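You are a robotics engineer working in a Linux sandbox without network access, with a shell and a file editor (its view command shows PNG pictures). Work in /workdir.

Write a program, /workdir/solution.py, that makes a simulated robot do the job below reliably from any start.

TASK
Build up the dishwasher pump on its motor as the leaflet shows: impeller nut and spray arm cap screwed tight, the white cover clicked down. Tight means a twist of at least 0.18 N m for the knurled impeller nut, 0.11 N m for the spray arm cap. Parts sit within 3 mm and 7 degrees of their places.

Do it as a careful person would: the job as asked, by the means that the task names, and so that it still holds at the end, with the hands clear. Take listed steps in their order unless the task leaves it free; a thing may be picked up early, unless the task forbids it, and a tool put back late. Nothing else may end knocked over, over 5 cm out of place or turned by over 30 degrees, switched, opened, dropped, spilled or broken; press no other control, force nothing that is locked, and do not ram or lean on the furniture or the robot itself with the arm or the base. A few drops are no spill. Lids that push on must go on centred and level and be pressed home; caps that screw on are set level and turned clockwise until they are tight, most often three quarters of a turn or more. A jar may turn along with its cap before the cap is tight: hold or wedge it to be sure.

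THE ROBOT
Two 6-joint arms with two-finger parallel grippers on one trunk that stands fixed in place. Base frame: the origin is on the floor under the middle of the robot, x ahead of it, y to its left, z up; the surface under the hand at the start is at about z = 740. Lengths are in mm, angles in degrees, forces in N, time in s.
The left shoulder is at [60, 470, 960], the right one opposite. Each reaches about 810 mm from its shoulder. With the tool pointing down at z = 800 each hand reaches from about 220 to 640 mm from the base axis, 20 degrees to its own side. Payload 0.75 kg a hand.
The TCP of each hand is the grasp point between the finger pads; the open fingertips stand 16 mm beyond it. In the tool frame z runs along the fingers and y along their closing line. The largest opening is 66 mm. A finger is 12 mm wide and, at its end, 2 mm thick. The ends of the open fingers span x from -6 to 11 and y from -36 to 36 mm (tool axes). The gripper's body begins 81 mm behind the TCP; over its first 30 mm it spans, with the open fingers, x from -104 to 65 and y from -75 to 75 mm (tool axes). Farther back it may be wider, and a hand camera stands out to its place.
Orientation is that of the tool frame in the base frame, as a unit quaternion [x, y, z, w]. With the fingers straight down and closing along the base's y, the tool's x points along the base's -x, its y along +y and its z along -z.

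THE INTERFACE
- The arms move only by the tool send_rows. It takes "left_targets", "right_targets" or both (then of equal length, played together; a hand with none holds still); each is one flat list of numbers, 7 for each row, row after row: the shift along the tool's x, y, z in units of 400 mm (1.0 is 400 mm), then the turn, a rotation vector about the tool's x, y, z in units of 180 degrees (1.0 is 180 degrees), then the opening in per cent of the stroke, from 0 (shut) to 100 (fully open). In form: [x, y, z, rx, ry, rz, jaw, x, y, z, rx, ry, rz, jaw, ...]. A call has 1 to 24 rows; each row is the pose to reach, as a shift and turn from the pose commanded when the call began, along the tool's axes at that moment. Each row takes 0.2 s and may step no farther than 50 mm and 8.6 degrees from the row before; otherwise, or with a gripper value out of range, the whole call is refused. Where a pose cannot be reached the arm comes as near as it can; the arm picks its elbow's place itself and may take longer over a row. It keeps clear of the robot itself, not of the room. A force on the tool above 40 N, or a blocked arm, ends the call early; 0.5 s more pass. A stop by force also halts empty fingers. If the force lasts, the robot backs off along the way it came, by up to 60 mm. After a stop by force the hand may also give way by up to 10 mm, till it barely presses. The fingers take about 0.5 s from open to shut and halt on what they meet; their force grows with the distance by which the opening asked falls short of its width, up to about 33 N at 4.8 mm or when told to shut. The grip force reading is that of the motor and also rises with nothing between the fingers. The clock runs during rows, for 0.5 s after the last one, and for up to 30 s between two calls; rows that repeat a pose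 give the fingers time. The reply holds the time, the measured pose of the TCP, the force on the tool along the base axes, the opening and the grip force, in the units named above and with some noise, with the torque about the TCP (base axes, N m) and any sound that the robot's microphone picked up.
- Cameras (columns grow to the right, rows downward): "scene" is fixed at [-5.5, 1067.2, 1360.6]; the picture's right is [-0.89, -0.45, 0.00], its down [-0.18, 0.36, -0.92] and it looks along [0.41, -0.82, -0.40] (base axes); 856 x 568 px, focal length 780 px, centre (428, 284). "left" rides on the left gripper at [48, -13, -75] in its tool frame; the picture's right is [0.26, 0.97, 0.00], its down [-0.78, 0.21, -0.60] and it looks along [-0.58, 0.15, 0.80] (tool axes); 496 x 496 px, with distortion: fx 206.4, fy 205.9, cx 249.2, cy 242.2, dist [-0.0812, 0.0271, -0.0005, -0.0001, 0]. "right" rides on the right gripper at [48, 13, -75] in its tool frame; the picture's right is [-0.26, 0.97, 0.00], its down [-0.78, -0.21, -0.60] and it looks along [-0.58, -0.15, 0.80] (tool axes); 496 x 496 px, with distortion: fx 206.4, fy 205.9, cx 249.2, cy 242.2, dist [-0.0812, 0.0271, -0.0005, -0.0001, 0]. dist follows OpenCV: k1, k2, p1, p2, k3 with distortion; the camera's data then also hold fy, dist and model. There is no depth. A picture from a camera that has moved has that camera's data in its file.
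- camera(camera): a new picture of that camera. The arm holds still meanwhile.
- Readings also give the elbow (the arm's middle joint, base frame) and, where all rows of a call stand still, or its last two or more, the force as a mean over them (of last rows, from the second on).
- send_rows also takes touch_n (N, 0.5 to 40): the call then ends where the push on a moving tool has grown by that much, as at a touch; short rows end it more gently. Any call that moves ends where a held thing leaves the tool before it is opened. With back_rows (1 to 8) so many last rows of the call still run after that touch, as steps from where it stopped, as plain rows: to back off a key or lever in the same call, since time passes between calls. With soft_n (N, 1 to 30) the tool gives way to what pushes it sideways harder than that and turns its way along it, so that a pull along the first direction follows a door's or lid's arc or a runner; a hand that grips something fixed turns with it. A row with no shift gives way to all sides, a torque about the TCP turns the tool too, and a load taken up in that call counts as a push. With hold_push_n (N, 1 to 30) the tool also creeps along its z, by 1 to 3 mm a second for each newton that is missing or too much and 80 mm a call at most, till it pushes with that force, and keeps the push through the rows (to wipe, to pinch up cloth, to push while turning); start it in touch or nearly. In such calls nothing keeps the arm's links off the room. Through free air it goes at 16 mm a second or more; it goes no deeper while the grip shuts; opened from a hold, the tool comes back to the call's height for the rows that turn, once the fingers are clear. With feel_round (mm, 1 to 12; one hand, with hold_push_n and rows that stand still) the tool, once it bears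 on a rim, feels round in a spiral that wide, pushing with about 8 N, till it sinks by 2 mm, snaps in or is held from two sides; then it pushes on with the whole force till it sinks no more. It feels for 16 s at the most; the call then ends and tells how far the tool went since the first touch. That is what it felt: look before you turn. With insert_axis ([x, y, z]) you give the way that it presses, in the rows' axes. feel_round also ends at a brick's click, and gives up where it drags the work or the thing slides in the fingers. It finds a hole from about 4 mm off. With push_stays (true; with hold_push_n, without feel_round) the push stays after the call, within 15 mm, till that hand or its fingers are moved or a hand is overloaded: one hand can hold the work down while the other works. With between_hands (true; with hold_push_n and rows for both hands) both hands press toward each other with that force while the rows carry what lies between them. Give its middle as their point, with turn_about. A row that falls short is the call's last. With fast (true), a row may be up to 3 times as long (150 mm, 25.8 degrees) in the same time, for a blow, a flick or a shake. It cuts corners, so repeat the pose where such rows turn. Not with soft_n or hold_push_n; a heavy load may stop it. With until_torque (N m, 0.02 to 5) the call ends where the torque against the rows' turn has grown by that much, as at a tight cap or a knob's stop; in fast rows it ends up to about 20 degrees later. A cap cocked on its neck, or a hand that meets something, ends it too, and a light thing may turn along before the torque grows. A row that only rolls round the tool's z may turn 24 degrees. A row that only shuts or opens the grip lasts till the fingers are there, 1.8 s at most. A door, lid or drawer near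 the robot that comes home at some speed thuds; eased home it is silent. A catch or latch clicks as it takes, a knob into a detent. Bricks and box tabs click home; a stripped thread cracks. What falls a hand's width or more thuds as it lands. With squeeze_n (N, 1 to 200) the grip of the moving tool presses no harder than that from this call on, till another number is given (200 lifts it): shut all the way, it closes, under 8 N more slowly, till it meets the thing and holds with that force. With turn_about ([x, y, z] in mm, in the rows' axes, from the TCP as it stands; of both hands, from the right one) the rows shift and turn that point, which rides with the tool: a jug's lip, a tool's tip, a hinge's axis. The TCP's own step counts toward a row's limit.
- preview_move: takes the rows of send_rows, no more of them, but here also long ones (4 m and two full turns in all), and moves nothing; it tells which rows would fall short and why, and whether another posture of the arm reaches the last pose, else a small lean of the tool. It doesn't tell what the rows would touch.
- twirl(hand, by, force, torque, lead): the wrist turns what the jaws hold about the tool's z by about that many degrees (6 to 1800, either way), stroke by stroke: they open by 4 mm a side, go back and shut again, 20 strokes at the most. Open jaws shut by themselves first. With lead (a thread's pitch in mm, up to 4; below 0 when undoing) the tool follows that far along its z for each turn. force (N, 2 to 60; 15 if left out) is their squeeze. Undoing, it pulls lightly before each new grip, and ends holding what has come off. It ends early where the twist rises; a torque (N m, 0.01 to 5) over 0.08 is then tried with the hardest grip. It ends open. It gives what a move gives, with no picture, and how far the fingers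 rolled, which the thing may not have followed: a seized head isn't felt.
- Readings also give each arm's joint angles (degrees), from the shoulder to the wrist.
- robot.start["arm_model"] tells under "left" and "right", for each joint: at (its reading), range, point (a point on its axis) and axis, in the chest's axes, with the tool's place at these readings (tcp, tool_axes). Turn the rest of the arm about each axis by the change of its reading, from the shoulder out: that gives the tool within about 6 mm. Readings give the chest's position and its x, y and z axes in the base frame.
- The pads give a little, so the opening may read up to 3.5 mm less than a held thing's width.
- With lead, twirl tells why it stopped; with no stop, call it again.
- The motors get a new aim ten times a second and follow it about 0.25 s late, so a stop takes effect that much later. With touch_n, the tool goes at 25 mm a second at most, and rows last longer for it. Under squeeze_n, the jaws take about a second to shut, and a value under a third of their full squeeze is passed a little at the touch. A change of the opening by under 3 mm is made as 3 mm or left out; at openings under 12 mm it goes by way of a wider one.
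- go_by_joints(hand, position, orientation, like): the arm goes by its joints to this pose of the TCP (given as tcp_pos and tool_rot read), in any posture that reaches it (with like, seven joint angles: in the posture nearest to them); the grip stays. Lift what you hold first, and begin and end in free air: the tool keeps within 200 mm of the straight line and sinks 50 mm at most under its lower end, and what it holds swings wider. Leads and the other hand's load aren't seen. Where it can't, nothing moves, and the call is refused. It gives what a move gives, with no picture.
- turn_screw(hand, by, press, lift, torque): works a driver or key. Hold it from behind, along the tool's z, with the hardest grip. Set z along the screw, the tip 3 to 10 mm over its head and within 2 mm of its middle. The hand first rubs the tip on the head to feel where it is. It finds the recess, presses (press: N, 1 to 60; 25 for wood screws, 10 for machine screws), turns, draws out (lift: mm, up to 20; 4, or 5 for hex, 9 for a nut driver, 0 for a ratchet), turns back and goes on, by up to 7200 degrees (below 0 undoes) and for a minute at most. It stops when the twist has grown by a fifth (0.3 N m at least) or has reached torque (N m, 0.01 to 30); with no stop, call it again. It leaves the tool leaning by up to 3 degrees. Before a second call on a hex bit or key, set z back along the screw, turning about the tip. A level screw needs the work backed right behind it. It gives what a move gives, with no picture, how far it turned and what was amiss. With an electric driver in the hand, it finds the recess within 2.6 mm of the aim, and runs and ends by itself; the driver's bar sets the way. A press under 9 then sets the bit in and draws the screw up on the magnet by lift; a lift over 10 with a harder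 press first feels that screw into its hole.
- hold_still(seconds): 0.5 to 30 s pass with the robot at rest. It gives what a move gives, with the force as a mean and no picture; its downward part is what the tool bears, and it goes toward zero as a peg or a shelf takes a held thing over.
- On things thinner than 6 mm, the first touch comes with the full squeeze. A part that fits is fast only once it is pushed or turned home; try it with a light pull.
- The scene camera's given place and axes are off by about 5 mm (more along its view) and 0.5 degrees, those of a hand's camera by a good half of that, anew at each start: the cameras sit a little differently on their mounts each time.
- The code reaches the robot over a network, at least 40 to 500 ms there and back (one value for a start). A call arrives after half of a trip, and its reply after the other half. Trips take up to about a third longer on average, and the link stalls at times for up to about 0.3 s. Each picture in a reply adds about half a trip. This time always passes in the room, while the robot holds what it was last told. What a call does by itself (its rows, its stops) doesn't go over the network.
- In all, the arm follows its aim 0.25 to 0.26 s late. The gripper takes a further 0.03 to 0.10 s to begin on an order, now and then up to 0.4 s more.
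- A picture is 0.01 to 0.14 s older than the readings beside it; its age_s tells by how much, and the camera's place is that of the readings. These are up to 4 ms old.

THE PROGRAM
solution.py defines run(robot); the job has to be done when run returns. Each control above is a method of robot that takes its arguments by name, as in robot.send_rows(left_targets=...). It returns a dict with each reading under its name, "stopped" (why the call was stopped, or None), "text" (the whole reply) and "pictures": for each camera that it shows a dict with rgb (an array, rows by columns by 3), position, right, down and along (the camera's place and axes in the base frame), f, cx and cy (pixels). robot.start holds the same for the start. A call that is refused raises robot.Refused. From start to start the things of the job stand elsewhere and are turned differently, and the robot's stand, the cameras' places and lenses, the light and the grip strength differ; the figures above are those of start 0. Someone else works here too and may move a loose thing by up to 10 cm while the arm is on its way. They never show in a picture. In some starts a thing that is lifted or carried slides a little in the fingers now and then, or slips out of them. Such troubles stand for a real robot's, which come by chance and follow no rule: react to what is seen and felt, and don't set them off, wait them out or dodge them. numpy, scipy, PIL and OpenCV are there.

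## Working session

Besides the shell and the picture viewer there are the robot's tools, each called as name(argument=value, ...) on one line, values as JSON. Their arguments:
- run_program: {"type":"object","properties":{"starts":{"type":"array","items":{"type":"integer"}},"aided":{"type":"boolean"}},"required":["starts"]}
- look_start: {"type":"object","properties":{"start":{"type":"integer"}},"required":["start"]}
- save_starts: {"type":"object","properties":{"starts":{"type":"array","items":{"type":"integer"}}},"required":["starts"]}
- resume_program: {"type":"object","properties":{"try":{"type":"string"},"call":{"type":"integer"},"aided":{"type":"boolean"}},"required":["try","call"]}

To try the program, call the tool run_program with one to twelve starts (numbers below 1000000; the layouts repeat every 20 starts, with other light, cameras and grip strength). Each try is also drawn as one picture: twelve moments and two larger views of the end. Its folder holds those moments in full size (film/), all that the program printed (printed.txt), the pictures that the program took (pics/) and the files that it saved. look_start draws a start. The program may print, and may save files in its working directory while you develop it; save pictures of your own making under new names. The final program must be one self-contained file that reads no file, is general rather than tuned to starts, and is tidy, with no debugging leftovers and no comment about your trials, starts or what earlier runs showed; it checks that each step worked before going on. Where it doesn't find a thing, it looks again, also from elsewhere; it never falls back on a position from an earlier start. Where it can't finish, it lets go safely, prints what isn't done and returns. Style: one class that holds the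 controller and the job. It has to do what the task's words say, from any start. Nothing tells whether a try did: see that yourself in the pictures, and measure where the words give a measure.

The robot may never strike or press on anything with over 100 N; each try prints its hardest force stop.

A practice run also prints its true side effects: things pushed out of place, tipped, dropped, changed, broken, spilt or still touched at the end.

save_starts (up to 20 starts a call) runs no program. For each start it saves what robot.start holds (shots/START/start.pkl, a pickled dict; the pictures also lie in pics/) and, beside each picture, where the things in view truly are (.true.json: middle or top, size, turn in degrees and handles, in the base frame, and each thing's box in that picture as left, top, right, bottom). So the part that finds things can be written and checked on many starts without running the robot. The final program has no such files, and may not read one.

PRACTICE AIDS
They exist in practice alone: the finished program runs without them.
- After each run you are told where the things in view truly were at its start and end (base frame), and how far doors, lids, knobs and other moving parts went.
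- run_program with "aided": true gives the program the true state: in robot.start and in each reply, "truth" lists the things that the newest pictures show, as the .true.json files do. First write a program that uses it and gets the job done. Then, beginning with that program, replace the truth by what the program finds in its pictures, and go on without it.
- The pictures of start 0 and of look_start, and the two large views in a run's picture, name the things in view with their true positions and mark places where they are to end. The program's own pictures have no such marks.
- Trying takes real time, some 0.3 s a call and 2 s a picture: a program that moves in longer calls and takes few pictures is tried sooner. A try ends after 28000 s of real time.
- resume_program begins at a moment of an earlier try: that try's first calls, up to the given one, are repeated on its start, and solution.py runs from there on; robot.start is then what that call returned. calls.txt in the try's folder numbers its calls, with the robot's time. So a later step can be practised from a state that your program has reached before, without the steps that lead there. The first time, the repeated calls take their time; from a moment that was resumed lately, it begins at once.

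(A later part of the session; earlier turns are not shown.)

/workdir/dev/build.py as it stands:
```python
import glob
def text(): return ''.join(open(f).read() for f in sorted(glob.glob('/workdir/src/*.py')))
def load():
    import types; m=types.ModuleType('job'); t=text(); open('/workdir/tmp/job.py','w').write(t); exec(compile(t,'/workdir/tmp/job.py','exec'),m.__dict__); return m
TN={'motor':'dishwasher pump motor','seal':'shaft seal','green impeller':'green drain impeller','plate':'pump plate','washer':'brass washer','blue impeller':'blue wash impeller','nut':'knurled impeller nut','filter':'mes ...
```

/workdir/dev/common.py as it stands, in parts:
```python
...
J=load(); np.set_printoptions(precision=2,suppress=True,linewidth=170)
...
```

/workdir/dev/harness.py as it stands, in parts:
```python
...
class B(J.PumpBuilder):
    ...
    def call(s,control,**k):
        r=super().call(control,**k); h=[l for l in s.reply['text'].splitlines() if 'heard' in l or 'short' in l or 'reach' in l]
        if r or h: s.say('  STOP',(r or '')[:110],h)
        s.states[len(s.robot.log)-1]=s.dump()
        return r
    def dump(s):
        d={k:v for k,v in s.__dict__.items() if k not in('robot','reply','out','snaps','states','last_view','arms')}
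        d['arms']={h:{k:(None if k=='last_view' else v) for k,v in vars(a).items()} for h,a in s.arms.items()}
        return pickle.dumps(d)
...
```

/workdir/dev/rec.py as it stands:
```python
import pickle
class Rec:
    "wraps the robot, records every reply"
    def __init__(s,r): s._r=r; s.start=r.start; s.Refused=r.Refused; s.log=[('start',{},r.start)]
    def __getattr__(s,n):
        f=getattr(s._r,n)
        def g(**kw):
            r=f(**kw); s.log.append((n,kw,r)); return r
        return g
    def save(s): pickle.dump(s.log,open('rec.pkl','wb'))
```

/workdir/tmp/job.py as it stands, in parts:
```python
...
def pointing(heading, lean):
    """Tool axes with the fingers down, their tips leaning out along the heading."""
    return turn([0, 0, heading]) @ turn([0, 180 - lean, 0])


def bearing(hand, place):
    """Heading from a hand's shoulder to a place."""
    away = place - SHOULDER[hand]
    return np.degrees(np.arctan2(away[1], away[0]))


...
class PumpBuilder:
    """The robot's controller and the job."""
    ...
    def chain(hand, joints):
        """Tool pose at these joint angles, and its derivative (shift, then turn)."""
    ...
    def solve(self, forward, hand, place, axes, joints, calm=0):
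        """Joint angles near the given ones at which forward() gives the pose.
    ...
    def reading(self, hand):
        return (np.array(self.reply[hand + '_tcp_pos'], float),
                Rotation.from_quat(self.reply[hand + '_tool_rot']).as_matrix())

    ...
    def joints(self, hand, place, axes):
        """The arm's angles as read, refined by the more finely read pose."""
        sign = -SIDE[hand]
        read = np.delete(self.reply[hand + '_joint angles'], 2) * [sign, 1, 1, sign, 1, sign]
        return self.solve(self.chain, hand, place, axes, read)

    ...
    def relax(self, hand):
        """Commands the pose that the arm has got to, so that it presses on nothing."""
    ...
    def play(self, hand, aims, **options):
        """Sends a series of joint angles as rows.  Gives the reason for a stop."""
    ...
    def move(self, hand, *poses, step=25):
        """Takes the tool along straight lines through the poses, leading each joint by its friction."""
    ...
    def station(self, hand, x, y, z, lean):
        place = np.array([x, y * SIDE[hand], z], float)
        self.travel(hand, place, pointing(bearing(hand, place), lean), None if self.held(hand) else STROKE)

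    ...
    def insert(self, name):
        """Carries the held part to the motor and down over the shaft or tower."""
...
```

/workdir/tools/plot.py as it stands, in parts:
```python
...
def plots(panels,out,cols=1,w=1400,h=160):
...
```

View /workdir/tmp/servo0.png

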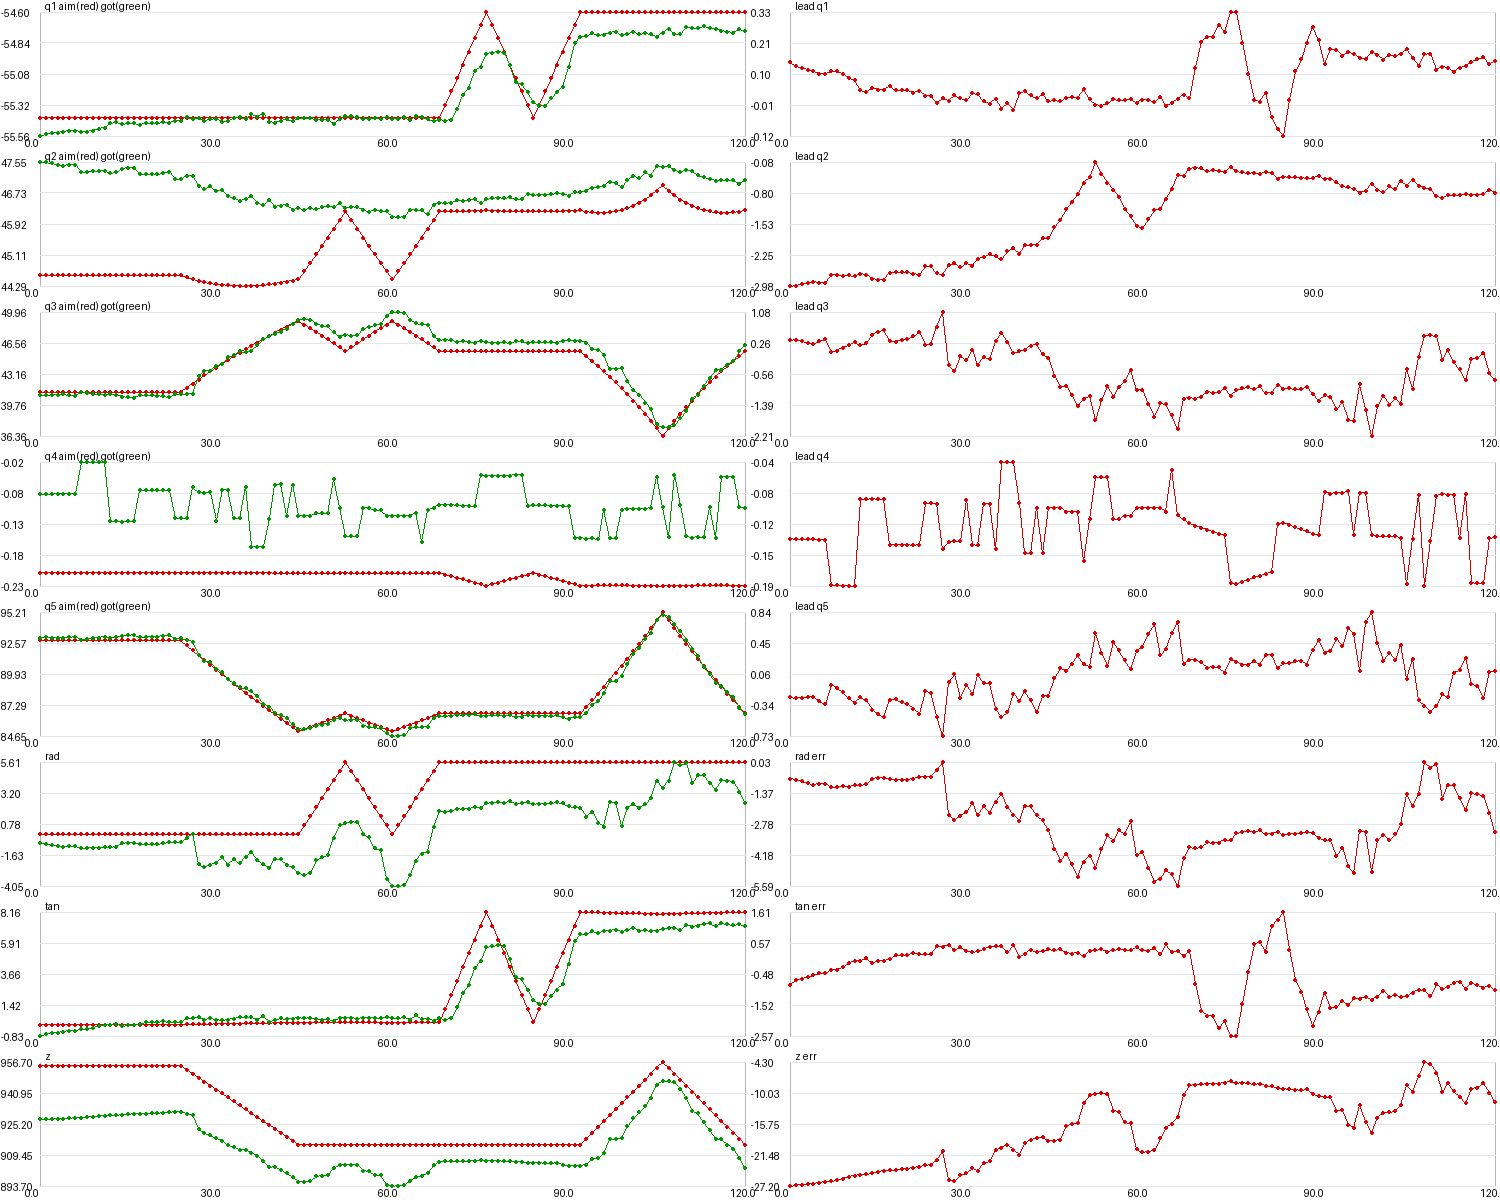

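View /workdir/tmp/servo15.png

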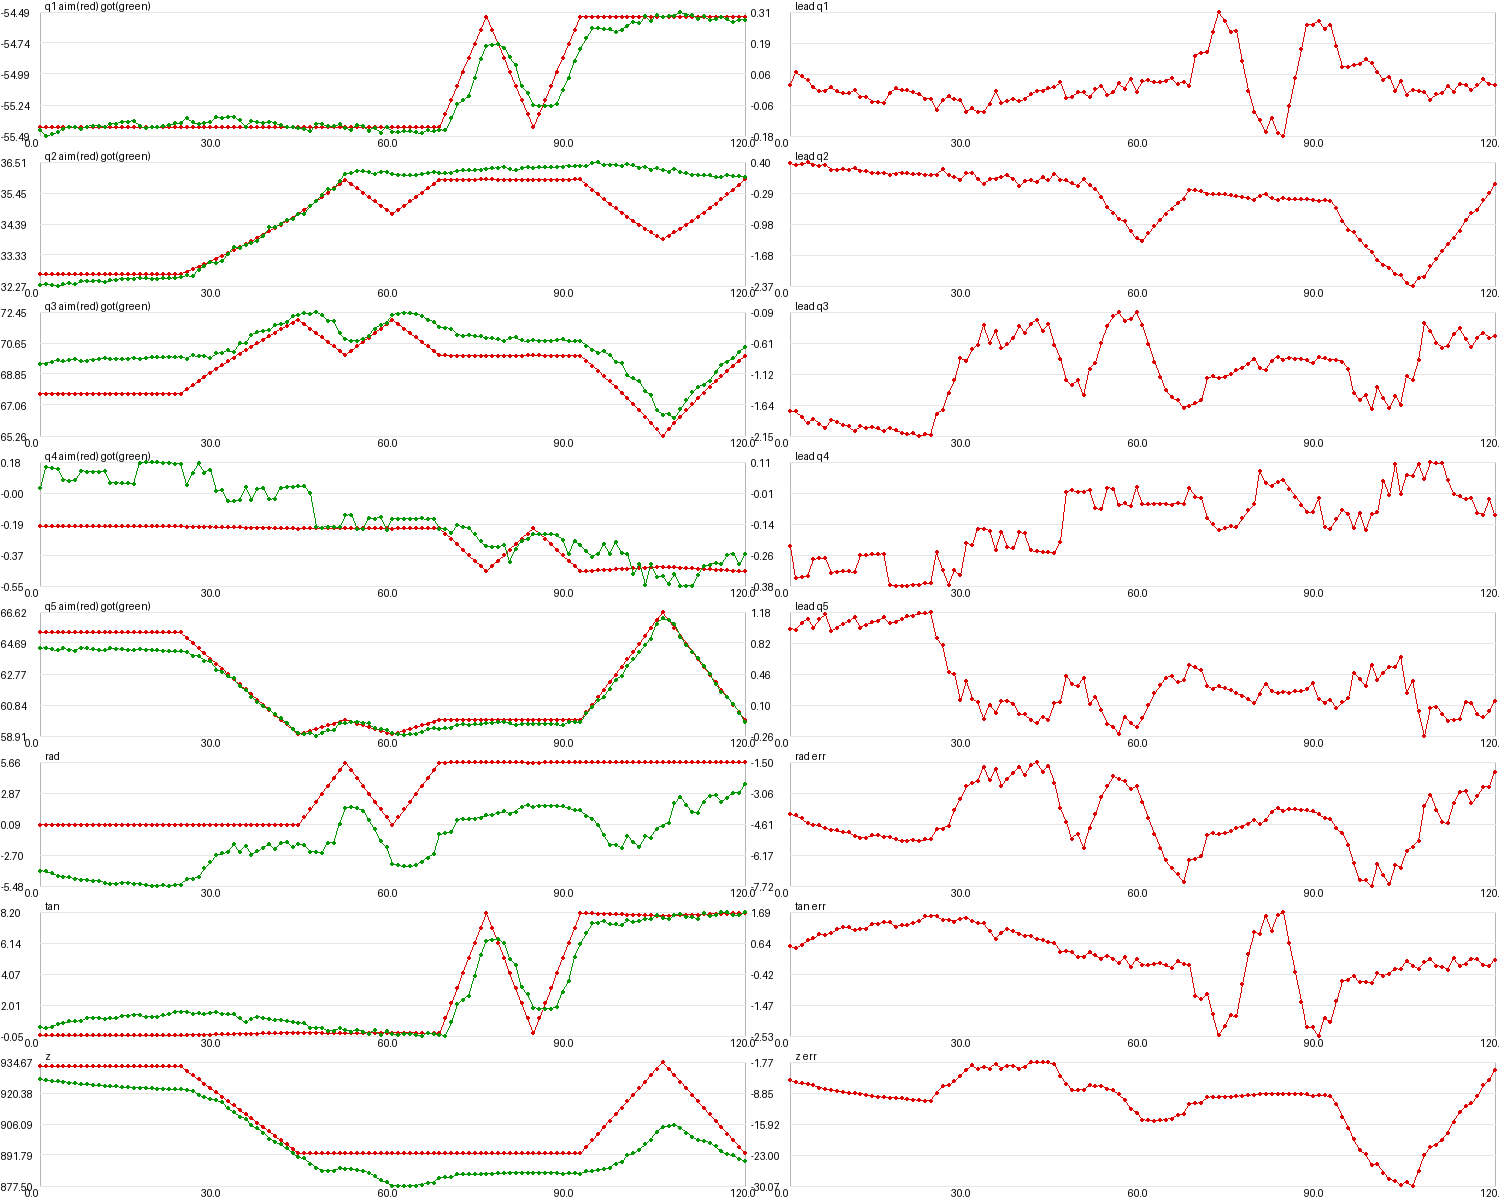

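```bash
cd /workdir && export OMP_NUM_THREADS=1 && cat > dev/servo4.py <<'E'
from common import *
from plot import plots
O=pickle.load(open('/workdir/runs/019_start28/servo.pkl','rb')); L=pickle.load(open('/workdir/runs/019_start28/rec.pkl','rb'))
by={l[2]['clock']:l[2] for l in L if 'clock' in l[2]}
A=np.array([o[2] for o in O]);Q=np.array([o[3] for o in O]); T=[]
for o in O:
    r=by[o[1]]; Jm=J.PumpBuilder.chain('left',o[3])[2]
    T.append(-(Jm[:3].T@np.array(r['left_contact_force'])*180/np.pi/1000+Jm[3:].T@np.array(r['left_wrist_torque'])))
T=np.array(T); D=A-Q
print(by[O[3][1]]['text'])
pan=[]
for j in(0,1,2,3,4):
    k=np.polyfit(D[:,j],T[:,j],1); print(j,k,np.std(T[:,j]-np.polyval(k,D[:,j])),np.std(T[:,j]))
    pan+=[(f'q{j+1} lead',[D[:,j]]),(f'q{j+1} torque',[T[:,j]])]
plots(pan,'/workdir/tmp/s.png',1,1400,125)
E
python dev/servo4.py
```

```text
clock: 12.6
left_tcp_pos: [374.6, 11.1, 927.8]
left_tool_rot: [0.467, 0.884, 0.005, -0.011]
left_contact_force: [2.8, -6.3, -0.3]
left_mean force: [4.26, -6.23, 0.58]
left_wrist_torque: [0.05, 0.06, 0.0]
left_finger_gap: 66.1
left_grasp_force: 0.2
left_joint angles: [55.5, 47.5, 0.0, 40.8, 0.1, 93.2, -0.2]
left_elbow: [208.1, 253.9, 1118.8]
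right_tcp_pos: [296.8, -421.4, 1001.1]
right_tool_rot: [-0.101, 0.979, 0.019, 0.173]
right_contact_force: [2.1, 0.2, 0.7]
right_mean force: [1.99, 0.87, 0.19]
right_wrist_torque: [-0.02, 0.05, -0.03]
right_finger_gap: 66.1
right_grasp_force: 0.2
right_joint angles: [11.4, -34.8, 0.0, 134.7, 0.3, 60.0, -0.5]
right_elbow: [-60.1, -494.1, 1240.0]
left joints allow a turn about the tool's z of: [170.0, -170.0]
chest position: [0.0, -0.1, 960.0]
chest axes: [[1.0, 0.0, 0.0], [0.0, 1.0, 0.0], [0.0, 0.0, 1.0]]
0 [ 0.32 -0.04] 0.26393164354805027 0.2656075270137983
1 [0.05 0.09] 0.6486932169686521 0.6502602620508742
2 [0.74 0.65] 0.8170629703035055 0.9785309957134093
3 [-0.06 -0.02] 0.09086743080998029 0.09106850577018732
4 [-0.75  0.18] 0.6126358988385918 0.6829863958321215
```

View /workdir/tmp/s.png

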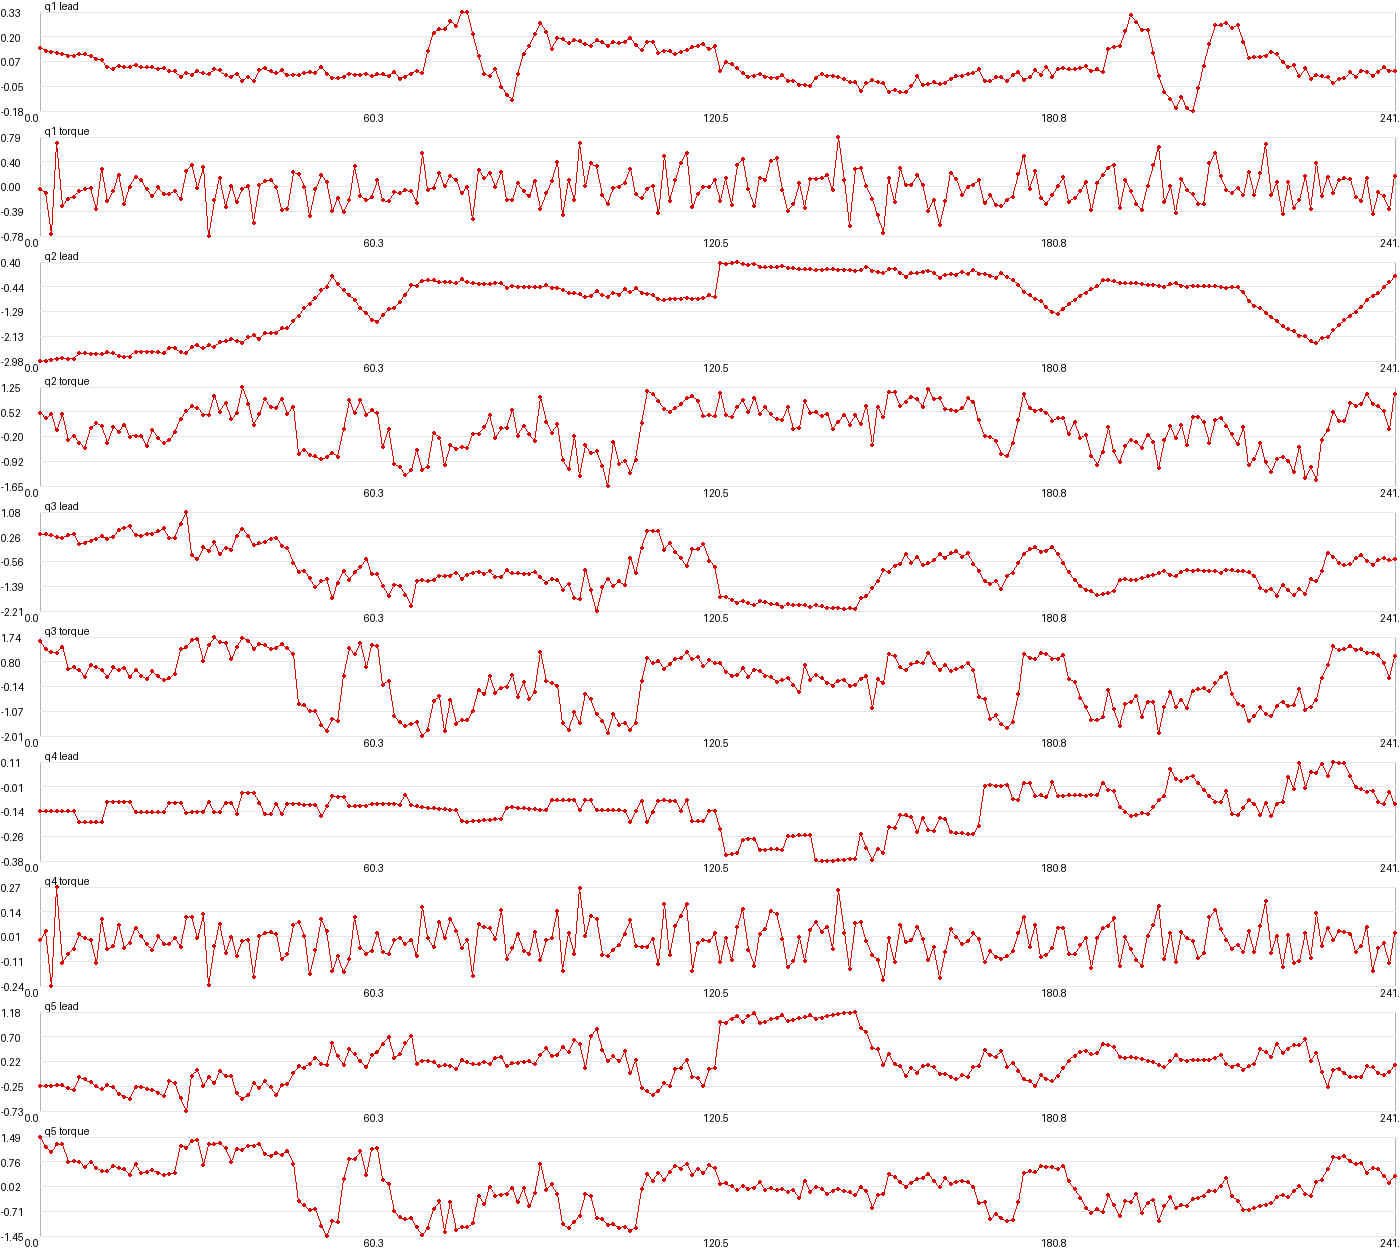

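```bash
cd /workdir && cat > solution.py <<'E'
import sys; sys.path.insert(0,'/workdir/dev')
import harness; from harness import J,np,pickle
def job(b):
    out=[]
    for h in J.HANDS: b.relax(h)
    b.station('right',*J.PARK); h='left'; arm=b.arms[h]
    def note(q,p,R,tag): out.append((tag,b.reply['clock'],q,arm.joints.copy(),p,R,b.reading(h),b.reply[h+'_contact_force']))
    def go(p,R,tag,n=1):
        q=b.solve(b.chain,h,p,R,arm.aim); b.play(h,[q]*n); note(q,p,R,tag)
    def gj(p,R,tag):
        q=b.solve(b.chain,h,p,R,arm.aim); arm.aim=q
        b.call('go_by_joints',hand=h,position=p.tolist(),like=b.reply[h+'_joint angles'],orientation=J.Rotation.from_matrix(R).as_quat().tolist()); note(q,p,R,tag)
    p=np.array([375,10,925.]); R=J.pointing(J.bearing(h,p),3); rad=R[:,1][[1,0,2]]*[1,-1,0]
    b.move(h,(p+20*J.UP,R)); gj(p,R,'j')
    for k in range(3):
        for d in(1e-3,.1,.5):
            go(p+30*J.UP-20*rad,R,'big',2); go(p,R,'big',2)
            for i in range(2): go(p,R,'still')
            for i in range(6): go(p+d*rad*(1-i%2),R,f'dither')
    for k in range(4):
        gj(p+30*J.UP-20*rad,R,'jbig'); gj(p,R,'jbig')
        for i in range(2): go(p,R,'still')
    for i in range(20): p=p-2*J.UP; gj(p,R,'jdown')
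    for s in(1,-1,1):
        for i in range(8): p=p+s*.7*rad; gj(p,R,'jrad')
    for i in range(14): p=p+3*J.UP; gj(p,R,'jup')
    for i in range(14): p=p-3*J.UP; go(p,R,'dn',2)
    print(b.reply['text'][-300:])
    pickle.dump(out,open('servo.pkl','wb'))
def run(robot): harness.run(robot,job)
E
```

```text
(no output)
```

run_program(starts=[28])

```text
start 28: the program ran to its end; ended at 162 s after 184 calls; force stops 0; side effects: none; picture: runs/020_start28/film.png
truly, at the start (base frame, mm): dishwasher pump motor middle [372.0, 11.0, 801.0], turned -97.0 degrees; shaft seal middle [321.0, 179.0, 748.0], turned -92.0 degrees; green drain impeller middle [391.0, 270.0, 758.0], turned -63.0 degrees; pump plate middle [366.0, 398.0, 750.0], turned -50.0 degrees; brass washer middle [391.0, 177.0, 748.0], turned -92.0 degrees; blue wash impeller middle [476.0, 205.0, 754.0], turned -92.0 degrees; mesh filter middle [510.0, 354.0, 766.0], turned -92.0 degrees; red bearing ring middle [373.0, -165.0, 748.0], turned -91.0 degrees; red bearing ring middle [322.0, -278.0, 748.0], turned 25.0 degrees; spray arm middle [399.0, -351.0, 753.0], turned -1.0 degrees; knurled impeller nut middle [556.0, 203.0, 750.0], turned -92.0 degrees; pump cover middle [482.0, -208.0, 795.0], turned -91.0 degrees; spray arm cap middle [292.0, -204.0, 757.0], turned -91.0 degrees; spray arm tray middle [401.0, -266.0, 746.0], turned -91.0 degrees; wide pump tray middle [439.0, 291.0, 746.0], turned -92.0 degrees
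truly, at the end (base frame, mm): dishwasher pump motor middle [372.0, 11.0, 801.0], turned -97.0 degrees; shaft seal middle [321.0, 179.0, 748.0], turned -92.0 degrees; green drain impeller middle [391.0, 270.0, 758.0], turned -63.0 degrees; pump plate middle [366.0, 398.0, 750.0], turned -50.0 degrees; brass washer middle [391.0, 177.0, 748.0], turned -92.0 degrees; blue wash impeller middle [476.0, 205.0, 754.0], turned -92.0 degrees; mesh filter middle [510.0, 354.0, 766.0], turned -92.0 degrees; red bearing ring middle [373.0, -165.0, 748.0], turned -91.0 degrees; red bearing ring middle [322.0, -278.0, 748.0], turned 25.0 degrees; spray arm middle [399.0, -351.0, 753.0], turned -1.0 degrees; knurled impeller nut middle [556.0, 203.0, 750.0], turned -92.0 degrees; pump cover middle [482.0, -208.0, 795.0], turned -91.0 degrees; spray arm cap middle [292.0, -204.0, 757.0], turned -91.0 degrees; spray arm tray middle [401.0, -266.0, 746.0], turned -91.0 degrees; wide pump tray middle [439.0, 291.0, 746.0], turned -92.0 degrees; pump leaflet middle [720.0, -2.0, 873.0], turned -90.0 degrees
inger_gap: 66.1
right_grasp_force: 0.1
right_joint angles: [11.7, -35.6, 0.0, 135.1, 0.0, 59.5, 0.1]
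right_elbow: [-64.0, -496.1, 1239.0]
left joints allow a turn about the tool's z of: [170.0, -170.0]
chest position: [0.0, -0.1, 960.0]
chest axes: [[1.0, 0.0, 0.0], [0.0, 1.0, 0.0], [0.0, 0.0, 1.0]]
calls 185 clock 161.8 cpu 1
```

```bash
cd /workdir && export OMP_NUM_THREADS=1 && cat > dev/servo5.py <<'E'
from common import *
from plot import plots
S=pickle.load(open(f'/workdir/runs/{sys.argv[1]}/servo.pkl','rb'))
A=np.array([o[2] for o in S]);Q=np.array([o[3] for o in S]);P=np.array([o[4] for o in S]);X=np.array([o[6][0] for o in S]); R=S[0][5]; rad=R[:,1][[1,0,2]]*[1,-1,0]; tan=R[:,1]
print([(i,o[0],o[1]) for i,o in enumerate(S) if o[0]!=S[i-1][0] and (i<12 or i>88)])
pan2=[(f'lead q{j+1}',[A[:,j]-Q[:,j]]) for j in(0,1,2,3,4)]+[('rad err',[(X-P)@rad]),('z err',[(X-P)[:,2]])]
plots(pan2,f'/workdir/tmp/s.png',1,1500,150)
E
python dev/servo5.py 020_start28
```

```text
[(0, 'j', 9.3), (1, 'big', 10.3), (3, 'still', 12.1), (5, 'dither', 13.7), (11, 'big', 18.9), (91, 'jbig', 87.5), (93, 'still', 89.2), (95, 'jbig', 90.9), (97, 'still', 92.6), (99, 'jbig', 94.4), (101, 'still', 96.2), (103, 'jbig', 97.9), (105, 'still', 99.6), (107, 'jdown', 101.3), (127, 'jrad', 117.6), (151, 'jup', 137.2), (165, 'dn', 148.8)]
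```

View /workdir/tmp/s.png

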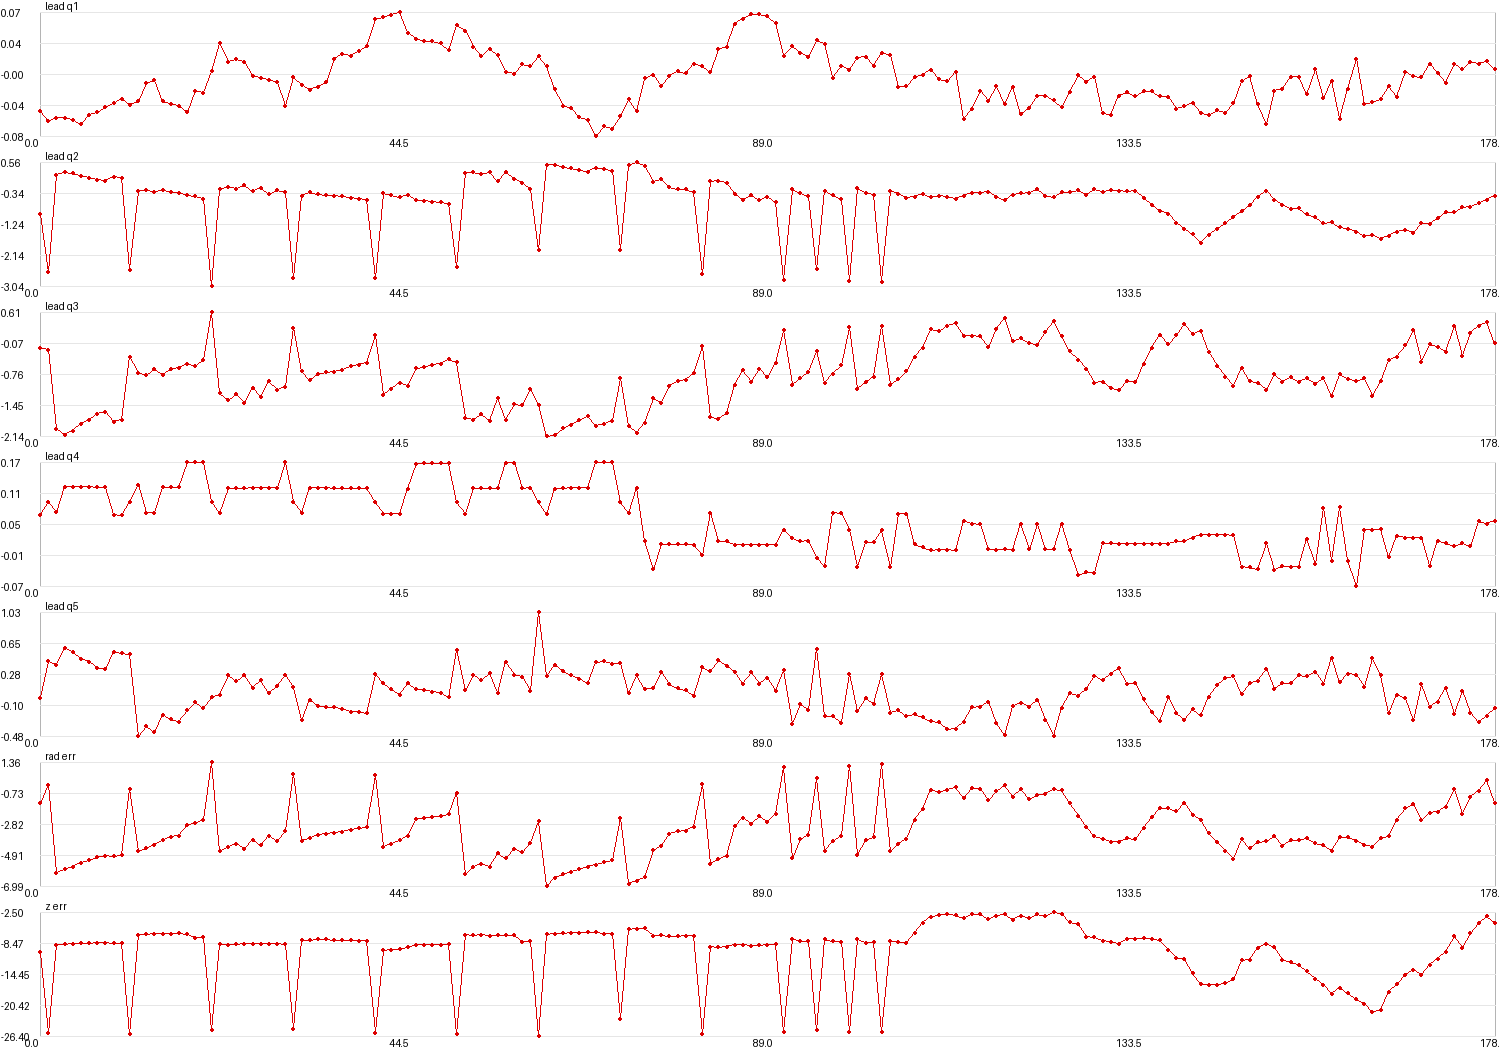

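```bash
cd /workdir && cat > solution.py <<'E'
import sys; sys.path.insert(0,'/workdir/dev')
import harness; from harness import J,np,pickle
def job(b):
    out=[]; band=[]
    for h in J.HANDS: b.relax(h)
    b.station('right',*J.PARK); h='left'
    def gq(q,tag):
        arm=b.arms[h]; arm.aim=q; p,R,_=b.chain(h,q); s=-J.SIDE[h]
        b.call('go_by_joints',hand=h,position=p.tolist(),like=np.insert(q*[s,1,1,s,1,s],2,0).tolist(),orientation=J.Rotation.from_matrix(R).as_quat().tolist())
        (band if tag=='band' else out).append((tag,b.reply['clock'],q,arm.joints.copy(),p,R,b.reading(h),h,b.reply[h+'_joint angles']))
    def gj(p,R,tag): gq(b.solve(b.chain,h,p,R,b.arms[h].aim),tag)
    p=np.array([375,10,925.]); R=J.pointing(J.bearing(h,p),3); rad=R[:,1][[1,0,2]]*[1,-1,0]
    b.move(h,(p+20*J.UP,R)); gj(p,R,'j')
    for k in range(4): gj(p+30*J.UP-20*rad,R,'jbig'); gj(p,R,'jbig')
    for i in range(20): p=p-2*J.UP; gj(p,R,'jdown')
    for j in(4,3):
        for s in(1,-1,1):
            for i in range(8): gq(b.arms[h].aim+s*.12*np.eye(6)[j],f'q{j+1}')
    for s in(1,-1,1):
        for i in range(8): p=p+s*.7*rad; gj(p,R,'jrad')
    for h in J.HANDS:
        b.station(h,*J.PARK)
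        for x,y,z,lean in((330,400,900,0),(350,200,850,0),(480,300,900,0),(560,200,900,15),(400,20,940,15),(470,10,960,35),(400,50,940,0),(*J.PARK,)):
            p=np.array([x,y*J.SIDE[h],z*1.]); R=J.pointing(J.bearing(h,p),lean); q=b.solve(b.chain,h,p,R,b.solve(b.chain,h,p,R,b.arms[h].aim))
            for d in((2,-5,5,2,2,2),(-2,-5,-5,-2,-2,-2),(2,5,-5,2,-2,2),(-2,5,5,-2,2,-2)):
                if d[1]>0 and d[2]<0 and q[2]<36: continue
                gq(q-d if d[1]>0 else q,'band'); gq(q if d[1]>0 else q+d,'band')
    pickle.dump(out,open('servo.pkl','wb')); pickle.dump(band,open('band.pkl','wb'))
def run(robot): harness.run(robot,job)
E
```

```text
(no output)
```

run_program(starts=[28])

```text
start 28: the program ran to its end; ended at 225 s after 238 calls; force stops 0; side effects: none; picture: runs/021_start28/film.png
truly, at the start (base frame, mm): dishwasher pump motor middle [372.0, 11.0, 801.0], turned -97.0 degrees; shaft seal middle [321.0, 179.0, 748.0], turned -92.0 degrees; green drain impeller middle [391.0, 270.0, 758.0], turned -63.0 degrees; pump plate middle [366.0, 398.0, 750.0], turned -50.0 degrees; brass washer middle [391.0, 177.0, 748.0], turned -92.0 degrees; blue wash impeller middle [476.0, 205.0, 754.0], turned -92.0 degrees; mesh filter middle [510.0, 354.0, 766.0], turned -92.0 degrees; red bearing ring middle [373.0, -165.0, 748.0], turned -91.0 degrees; red bearing ring middle [322.0, -278.0, 748.0], turned 25.0 degrees; spray arm middle [399.0, -351.0, 753.0], turned -1.0 degrees; knurled impeller nut middle [556.0, 203.0, 750.0], turned -92.0 degrees; pump cover middle [482.0, -208.0, 795.0], turned -91.0 degrees; spray arm cap middle [292.0, -204.0, 757.0], turned -91.0 degrees; spray arm tray middle [401.0, -266.0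, 746.0], turned -91.0 degrees; wide pump tray middle [439.0, 291.0, 746.0], turned -92.0 degrees
truly, at the end (base frame, mm): dishwasher pump motor middle [372.0, 11.0, 801.0], turned -97.0 degrees; shaft seal middle [321.0, 179.0, 748.0], turned -92.0 degrees; green drain impeller middle [391.0, 270.0, 758.0], turned -63.0 degrees; pump plate middle [366.0, 398.0, 750.0], turned -50.0 degrees; brass washer middle [391.0, 177.0, 748.0], turned -92.0 degrees; blue wash impeller middle [476.0, 205.0, 754.0], turned -92.0 degrees; mesh filter middle [510.0, 354.0, 766.0], turned -92.0 degrees; red bearing ring middle [373.0, -165.0, 748.0], turned -91.0 degrees; red bearing ring middle [322.0, -278.0, 748.0], turned 25.0 degrees; spray arm middle [399.0, -351.0, 753.0], turned -1.0 degrees; knurled impeller nut middle [556.0, 203.0, 750.0], turned -92.0 degrees; pump cover middle [482.0, -208.0, 795.0], turned -91.0 degrees; spray arm cap middle [292.0, -204.0, 757.0], turned -91.0 degrees; spray arm tray middle [401.0, -266.0, 746.0], turned -91.0 degrees; wide pump tray middle [439.0, 291.0, 746.0], turned -92.0 degrees; ginger tin middle [385.0, -735.0, 778.0], turned -95.0 degrees
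calls 239 clock 224.6 cpu 1
```

```bash
cd /workdir && export OMP_NUM_THREADS=1 && python dev/servo5.py 021_start28
```

```text
[(0, 'j', 9.3), (1, 'jbig', 10.2), (9, 'jdown', 17.5)]
```

View /workdir/tmp/s.png

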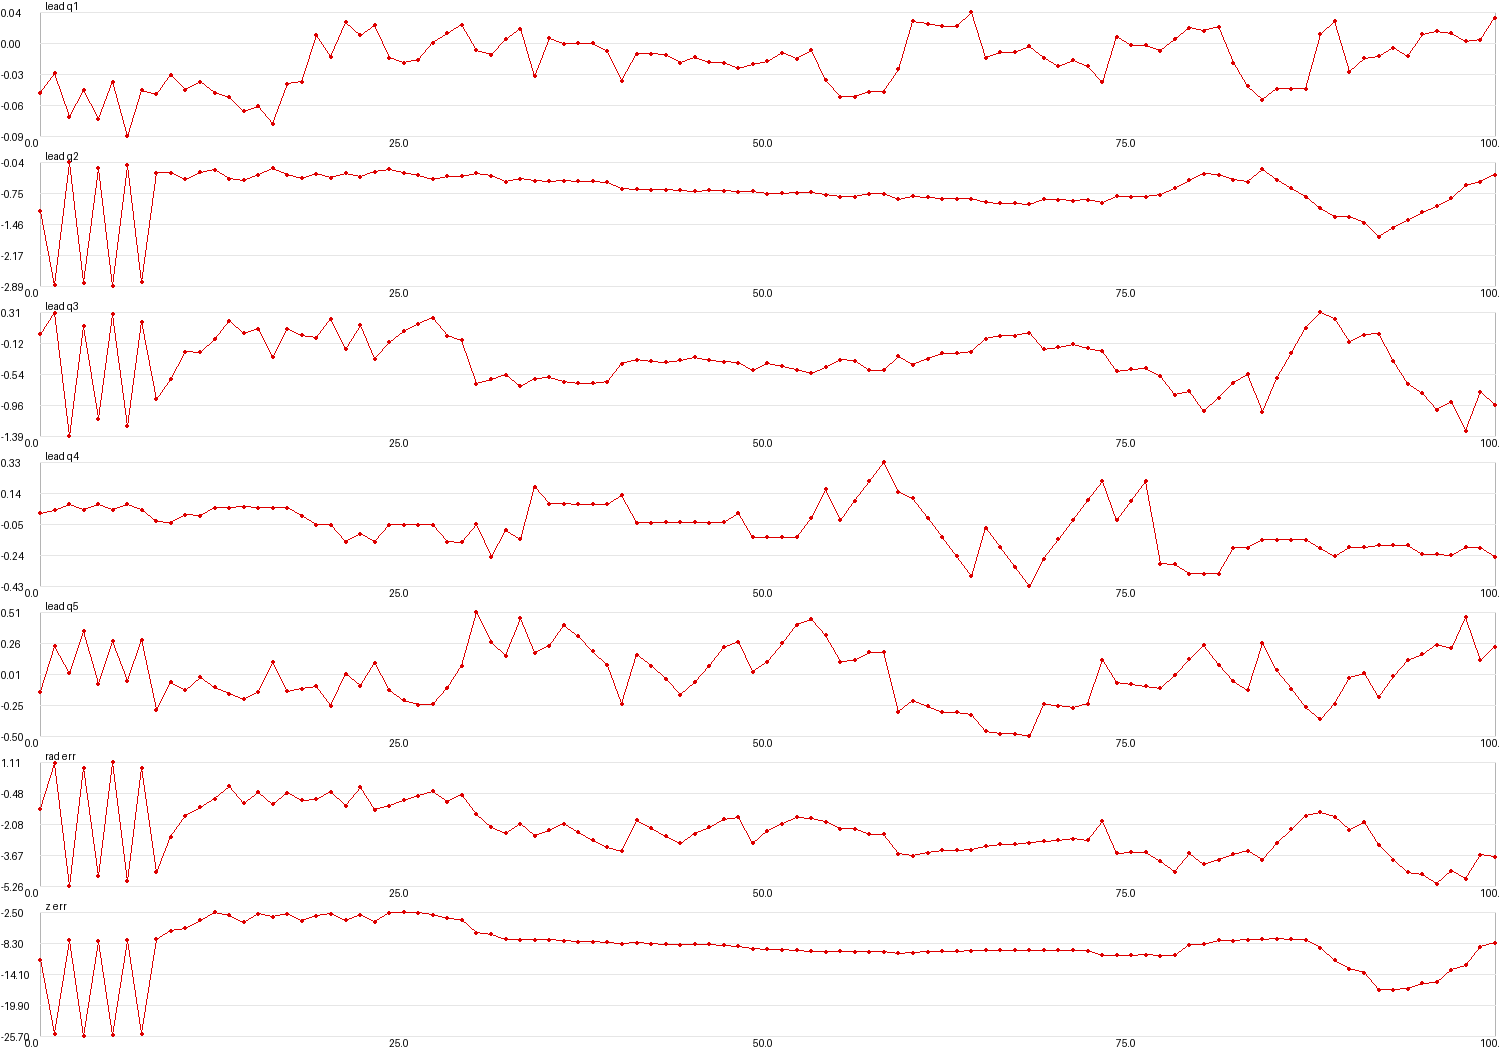

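```bash
cd /workdir && export OMP_NUM_THREADS=1 && cat > dev/band.py <<'E'
from common import *
S=pickle.load(open('/workdir/runs/021_start28/band.pkl','rb'))
rows=[]
for a,o in zip(S,S[1:]):
    if a[7]!=o[7]: continue
    q=o[3]; d=o[3]-a[3]; lead=o[2]-q; h=o[7]
    w=o[4]-o[5]@J.LINKS[4]-J.SHOULDER[h]; t=o[4]-J.SHOULDER[h]
    rows.append((h,np.hypot(*w[:2]),np.hypot(*t[:2]),q,d,lead,o[1]-a[1],np.linalg.norm(o[4]-a[4])))
for h in J.HANDS:
  for j in range(6):
    for s in(1,-1):
        Rr=[r for r in rows if r[0]==h and r[4][j]*s>.5]; y=np.array([r[5][j] for r in Rr])
        q=np.radians([r[3] for r in Rr])
        X=np.c_[np.ones(len(y)),[r[1]/500 for r in Rr]] if j!=2 else np.c_[np.ones(len(y)),np.sin(q[:,1]+q[:,2])]
        k=np.linalg.lstsq(X,y,rcond=None)[0]; print(h,j+1,s,len(y),'mean %.2f sd %.2f'%(y.mean(),y.std()),k,'res %.2f'%(y-X@k).std())
print(sorted([(round(r[7]),round(r[6],1)) for r in rows])[::-8])
from plot import plots
pan=[]
for j in(1,2):
    L=[]
    for h in J.HANDS:
        for s in(1,-1):
            Rr=sorted([r for r in rows if r[0]==h and r[4][j]*s>.5],key=lambda r:r[1]); L.append(([r[1] for r in Rr],[r[5][j] for r in Rr]))
    pan.append((f'q{j+1} lead vs wrist radius',L))
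plots(pan,'/workdir/tmp/s.png',1,1000,330)
E
python dev/band.py
```

```text
left 1 1 27 mean 0.16 sd 0.08 [ 0.19 -0.04] res 0.08
left 1 -1 28 mean -0.17 sd 0.09 [-0.19  0.03] res 0.09
left 2 1 28 mean -0.14 sd 0.21 [ 0.58 -0.84] res 0.09
left 2 -1 25 mean -2.16 sd 0.60 [-0.3  -2.33] res 0.09
left 3 1 26 mean 0.21 sd 0.20 [ 0.54 -0.35] res 0.20
left 3 -1 37 mean -0.94 sd 0.14 [-0.45 -0.52] res 0.14
left 4 1 24 mean 0.17 sd 0.16 [ 0.19 -0.02] res 0.16
left 4 -1 25 mean -0.19 sd 0.21 [-0.04 -0.18] res 0.21
left 5 1 27 mean 0.26 sd 0.20 [0.14 0.14] res 0.20
left 5 -1 36 mean -0.32 sd 0.19 [-0.35  0.03] res 0.19
left 6 1 25 mean 0.16 sd 0.25 [-0.1   0.33] res 0.24
left 6 -1 25 mean -0.17 sd 0.22 [-0.17 -0.  ] res 0.22
right 1 1 28 mean 0.17 sd 0.11 [0.05 0.14] res 0.10
right 1 -1 27 mean -0.19 sd 0.10 [-0.26  0.09] res 0.10
right 2 1 28 mean -0.08 sd 0.23 [ 0.68 -0.88] res 0.10
right 2 -1 26 mean -2.19 sd 0.61 [-0.3  -2.34] res 0.13
right 3 1 26 mean 0.08 sd 0.12 [ 0.58 -0.54] res 0.12
right 3 -1 37 mean -0.83 sd 0.18 [-1.15  0.33] res 0.18
right 4 1 24 mean 0.27 sd 0.16 [ 0.41 -0.16] res 0.16
right 4 -1 24 mean -0.16 sd 0.17 [-0.16  0.  ] res 0.17
right 5 1 27 mean 0.33 sd 0.17 [0.31 0.02] res 0.17
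right 5 -1 35 mean -0.37 sd 0.16 [-0.39  0.03] res 0.16
right 6 1 24 mean 0.15 sd 0.26 [-0.1   0.31] res 0.25
right 6 -1 25 mean -0.11 sd 0.21 [ 0.17 -0.34] res 0.19
[(388, 2.4), (128, 1.3), (94, 1.0), (92, 1.0), (89, 1.0), (84, 1.0), (83, 1.7), (79, 0.9), (73, 1.0), (64, 1.0), (41, 0.9), (40, 0.9), (40, 0.9), (39, 0.9), (38, 0.9), (37, 0.9)]
```

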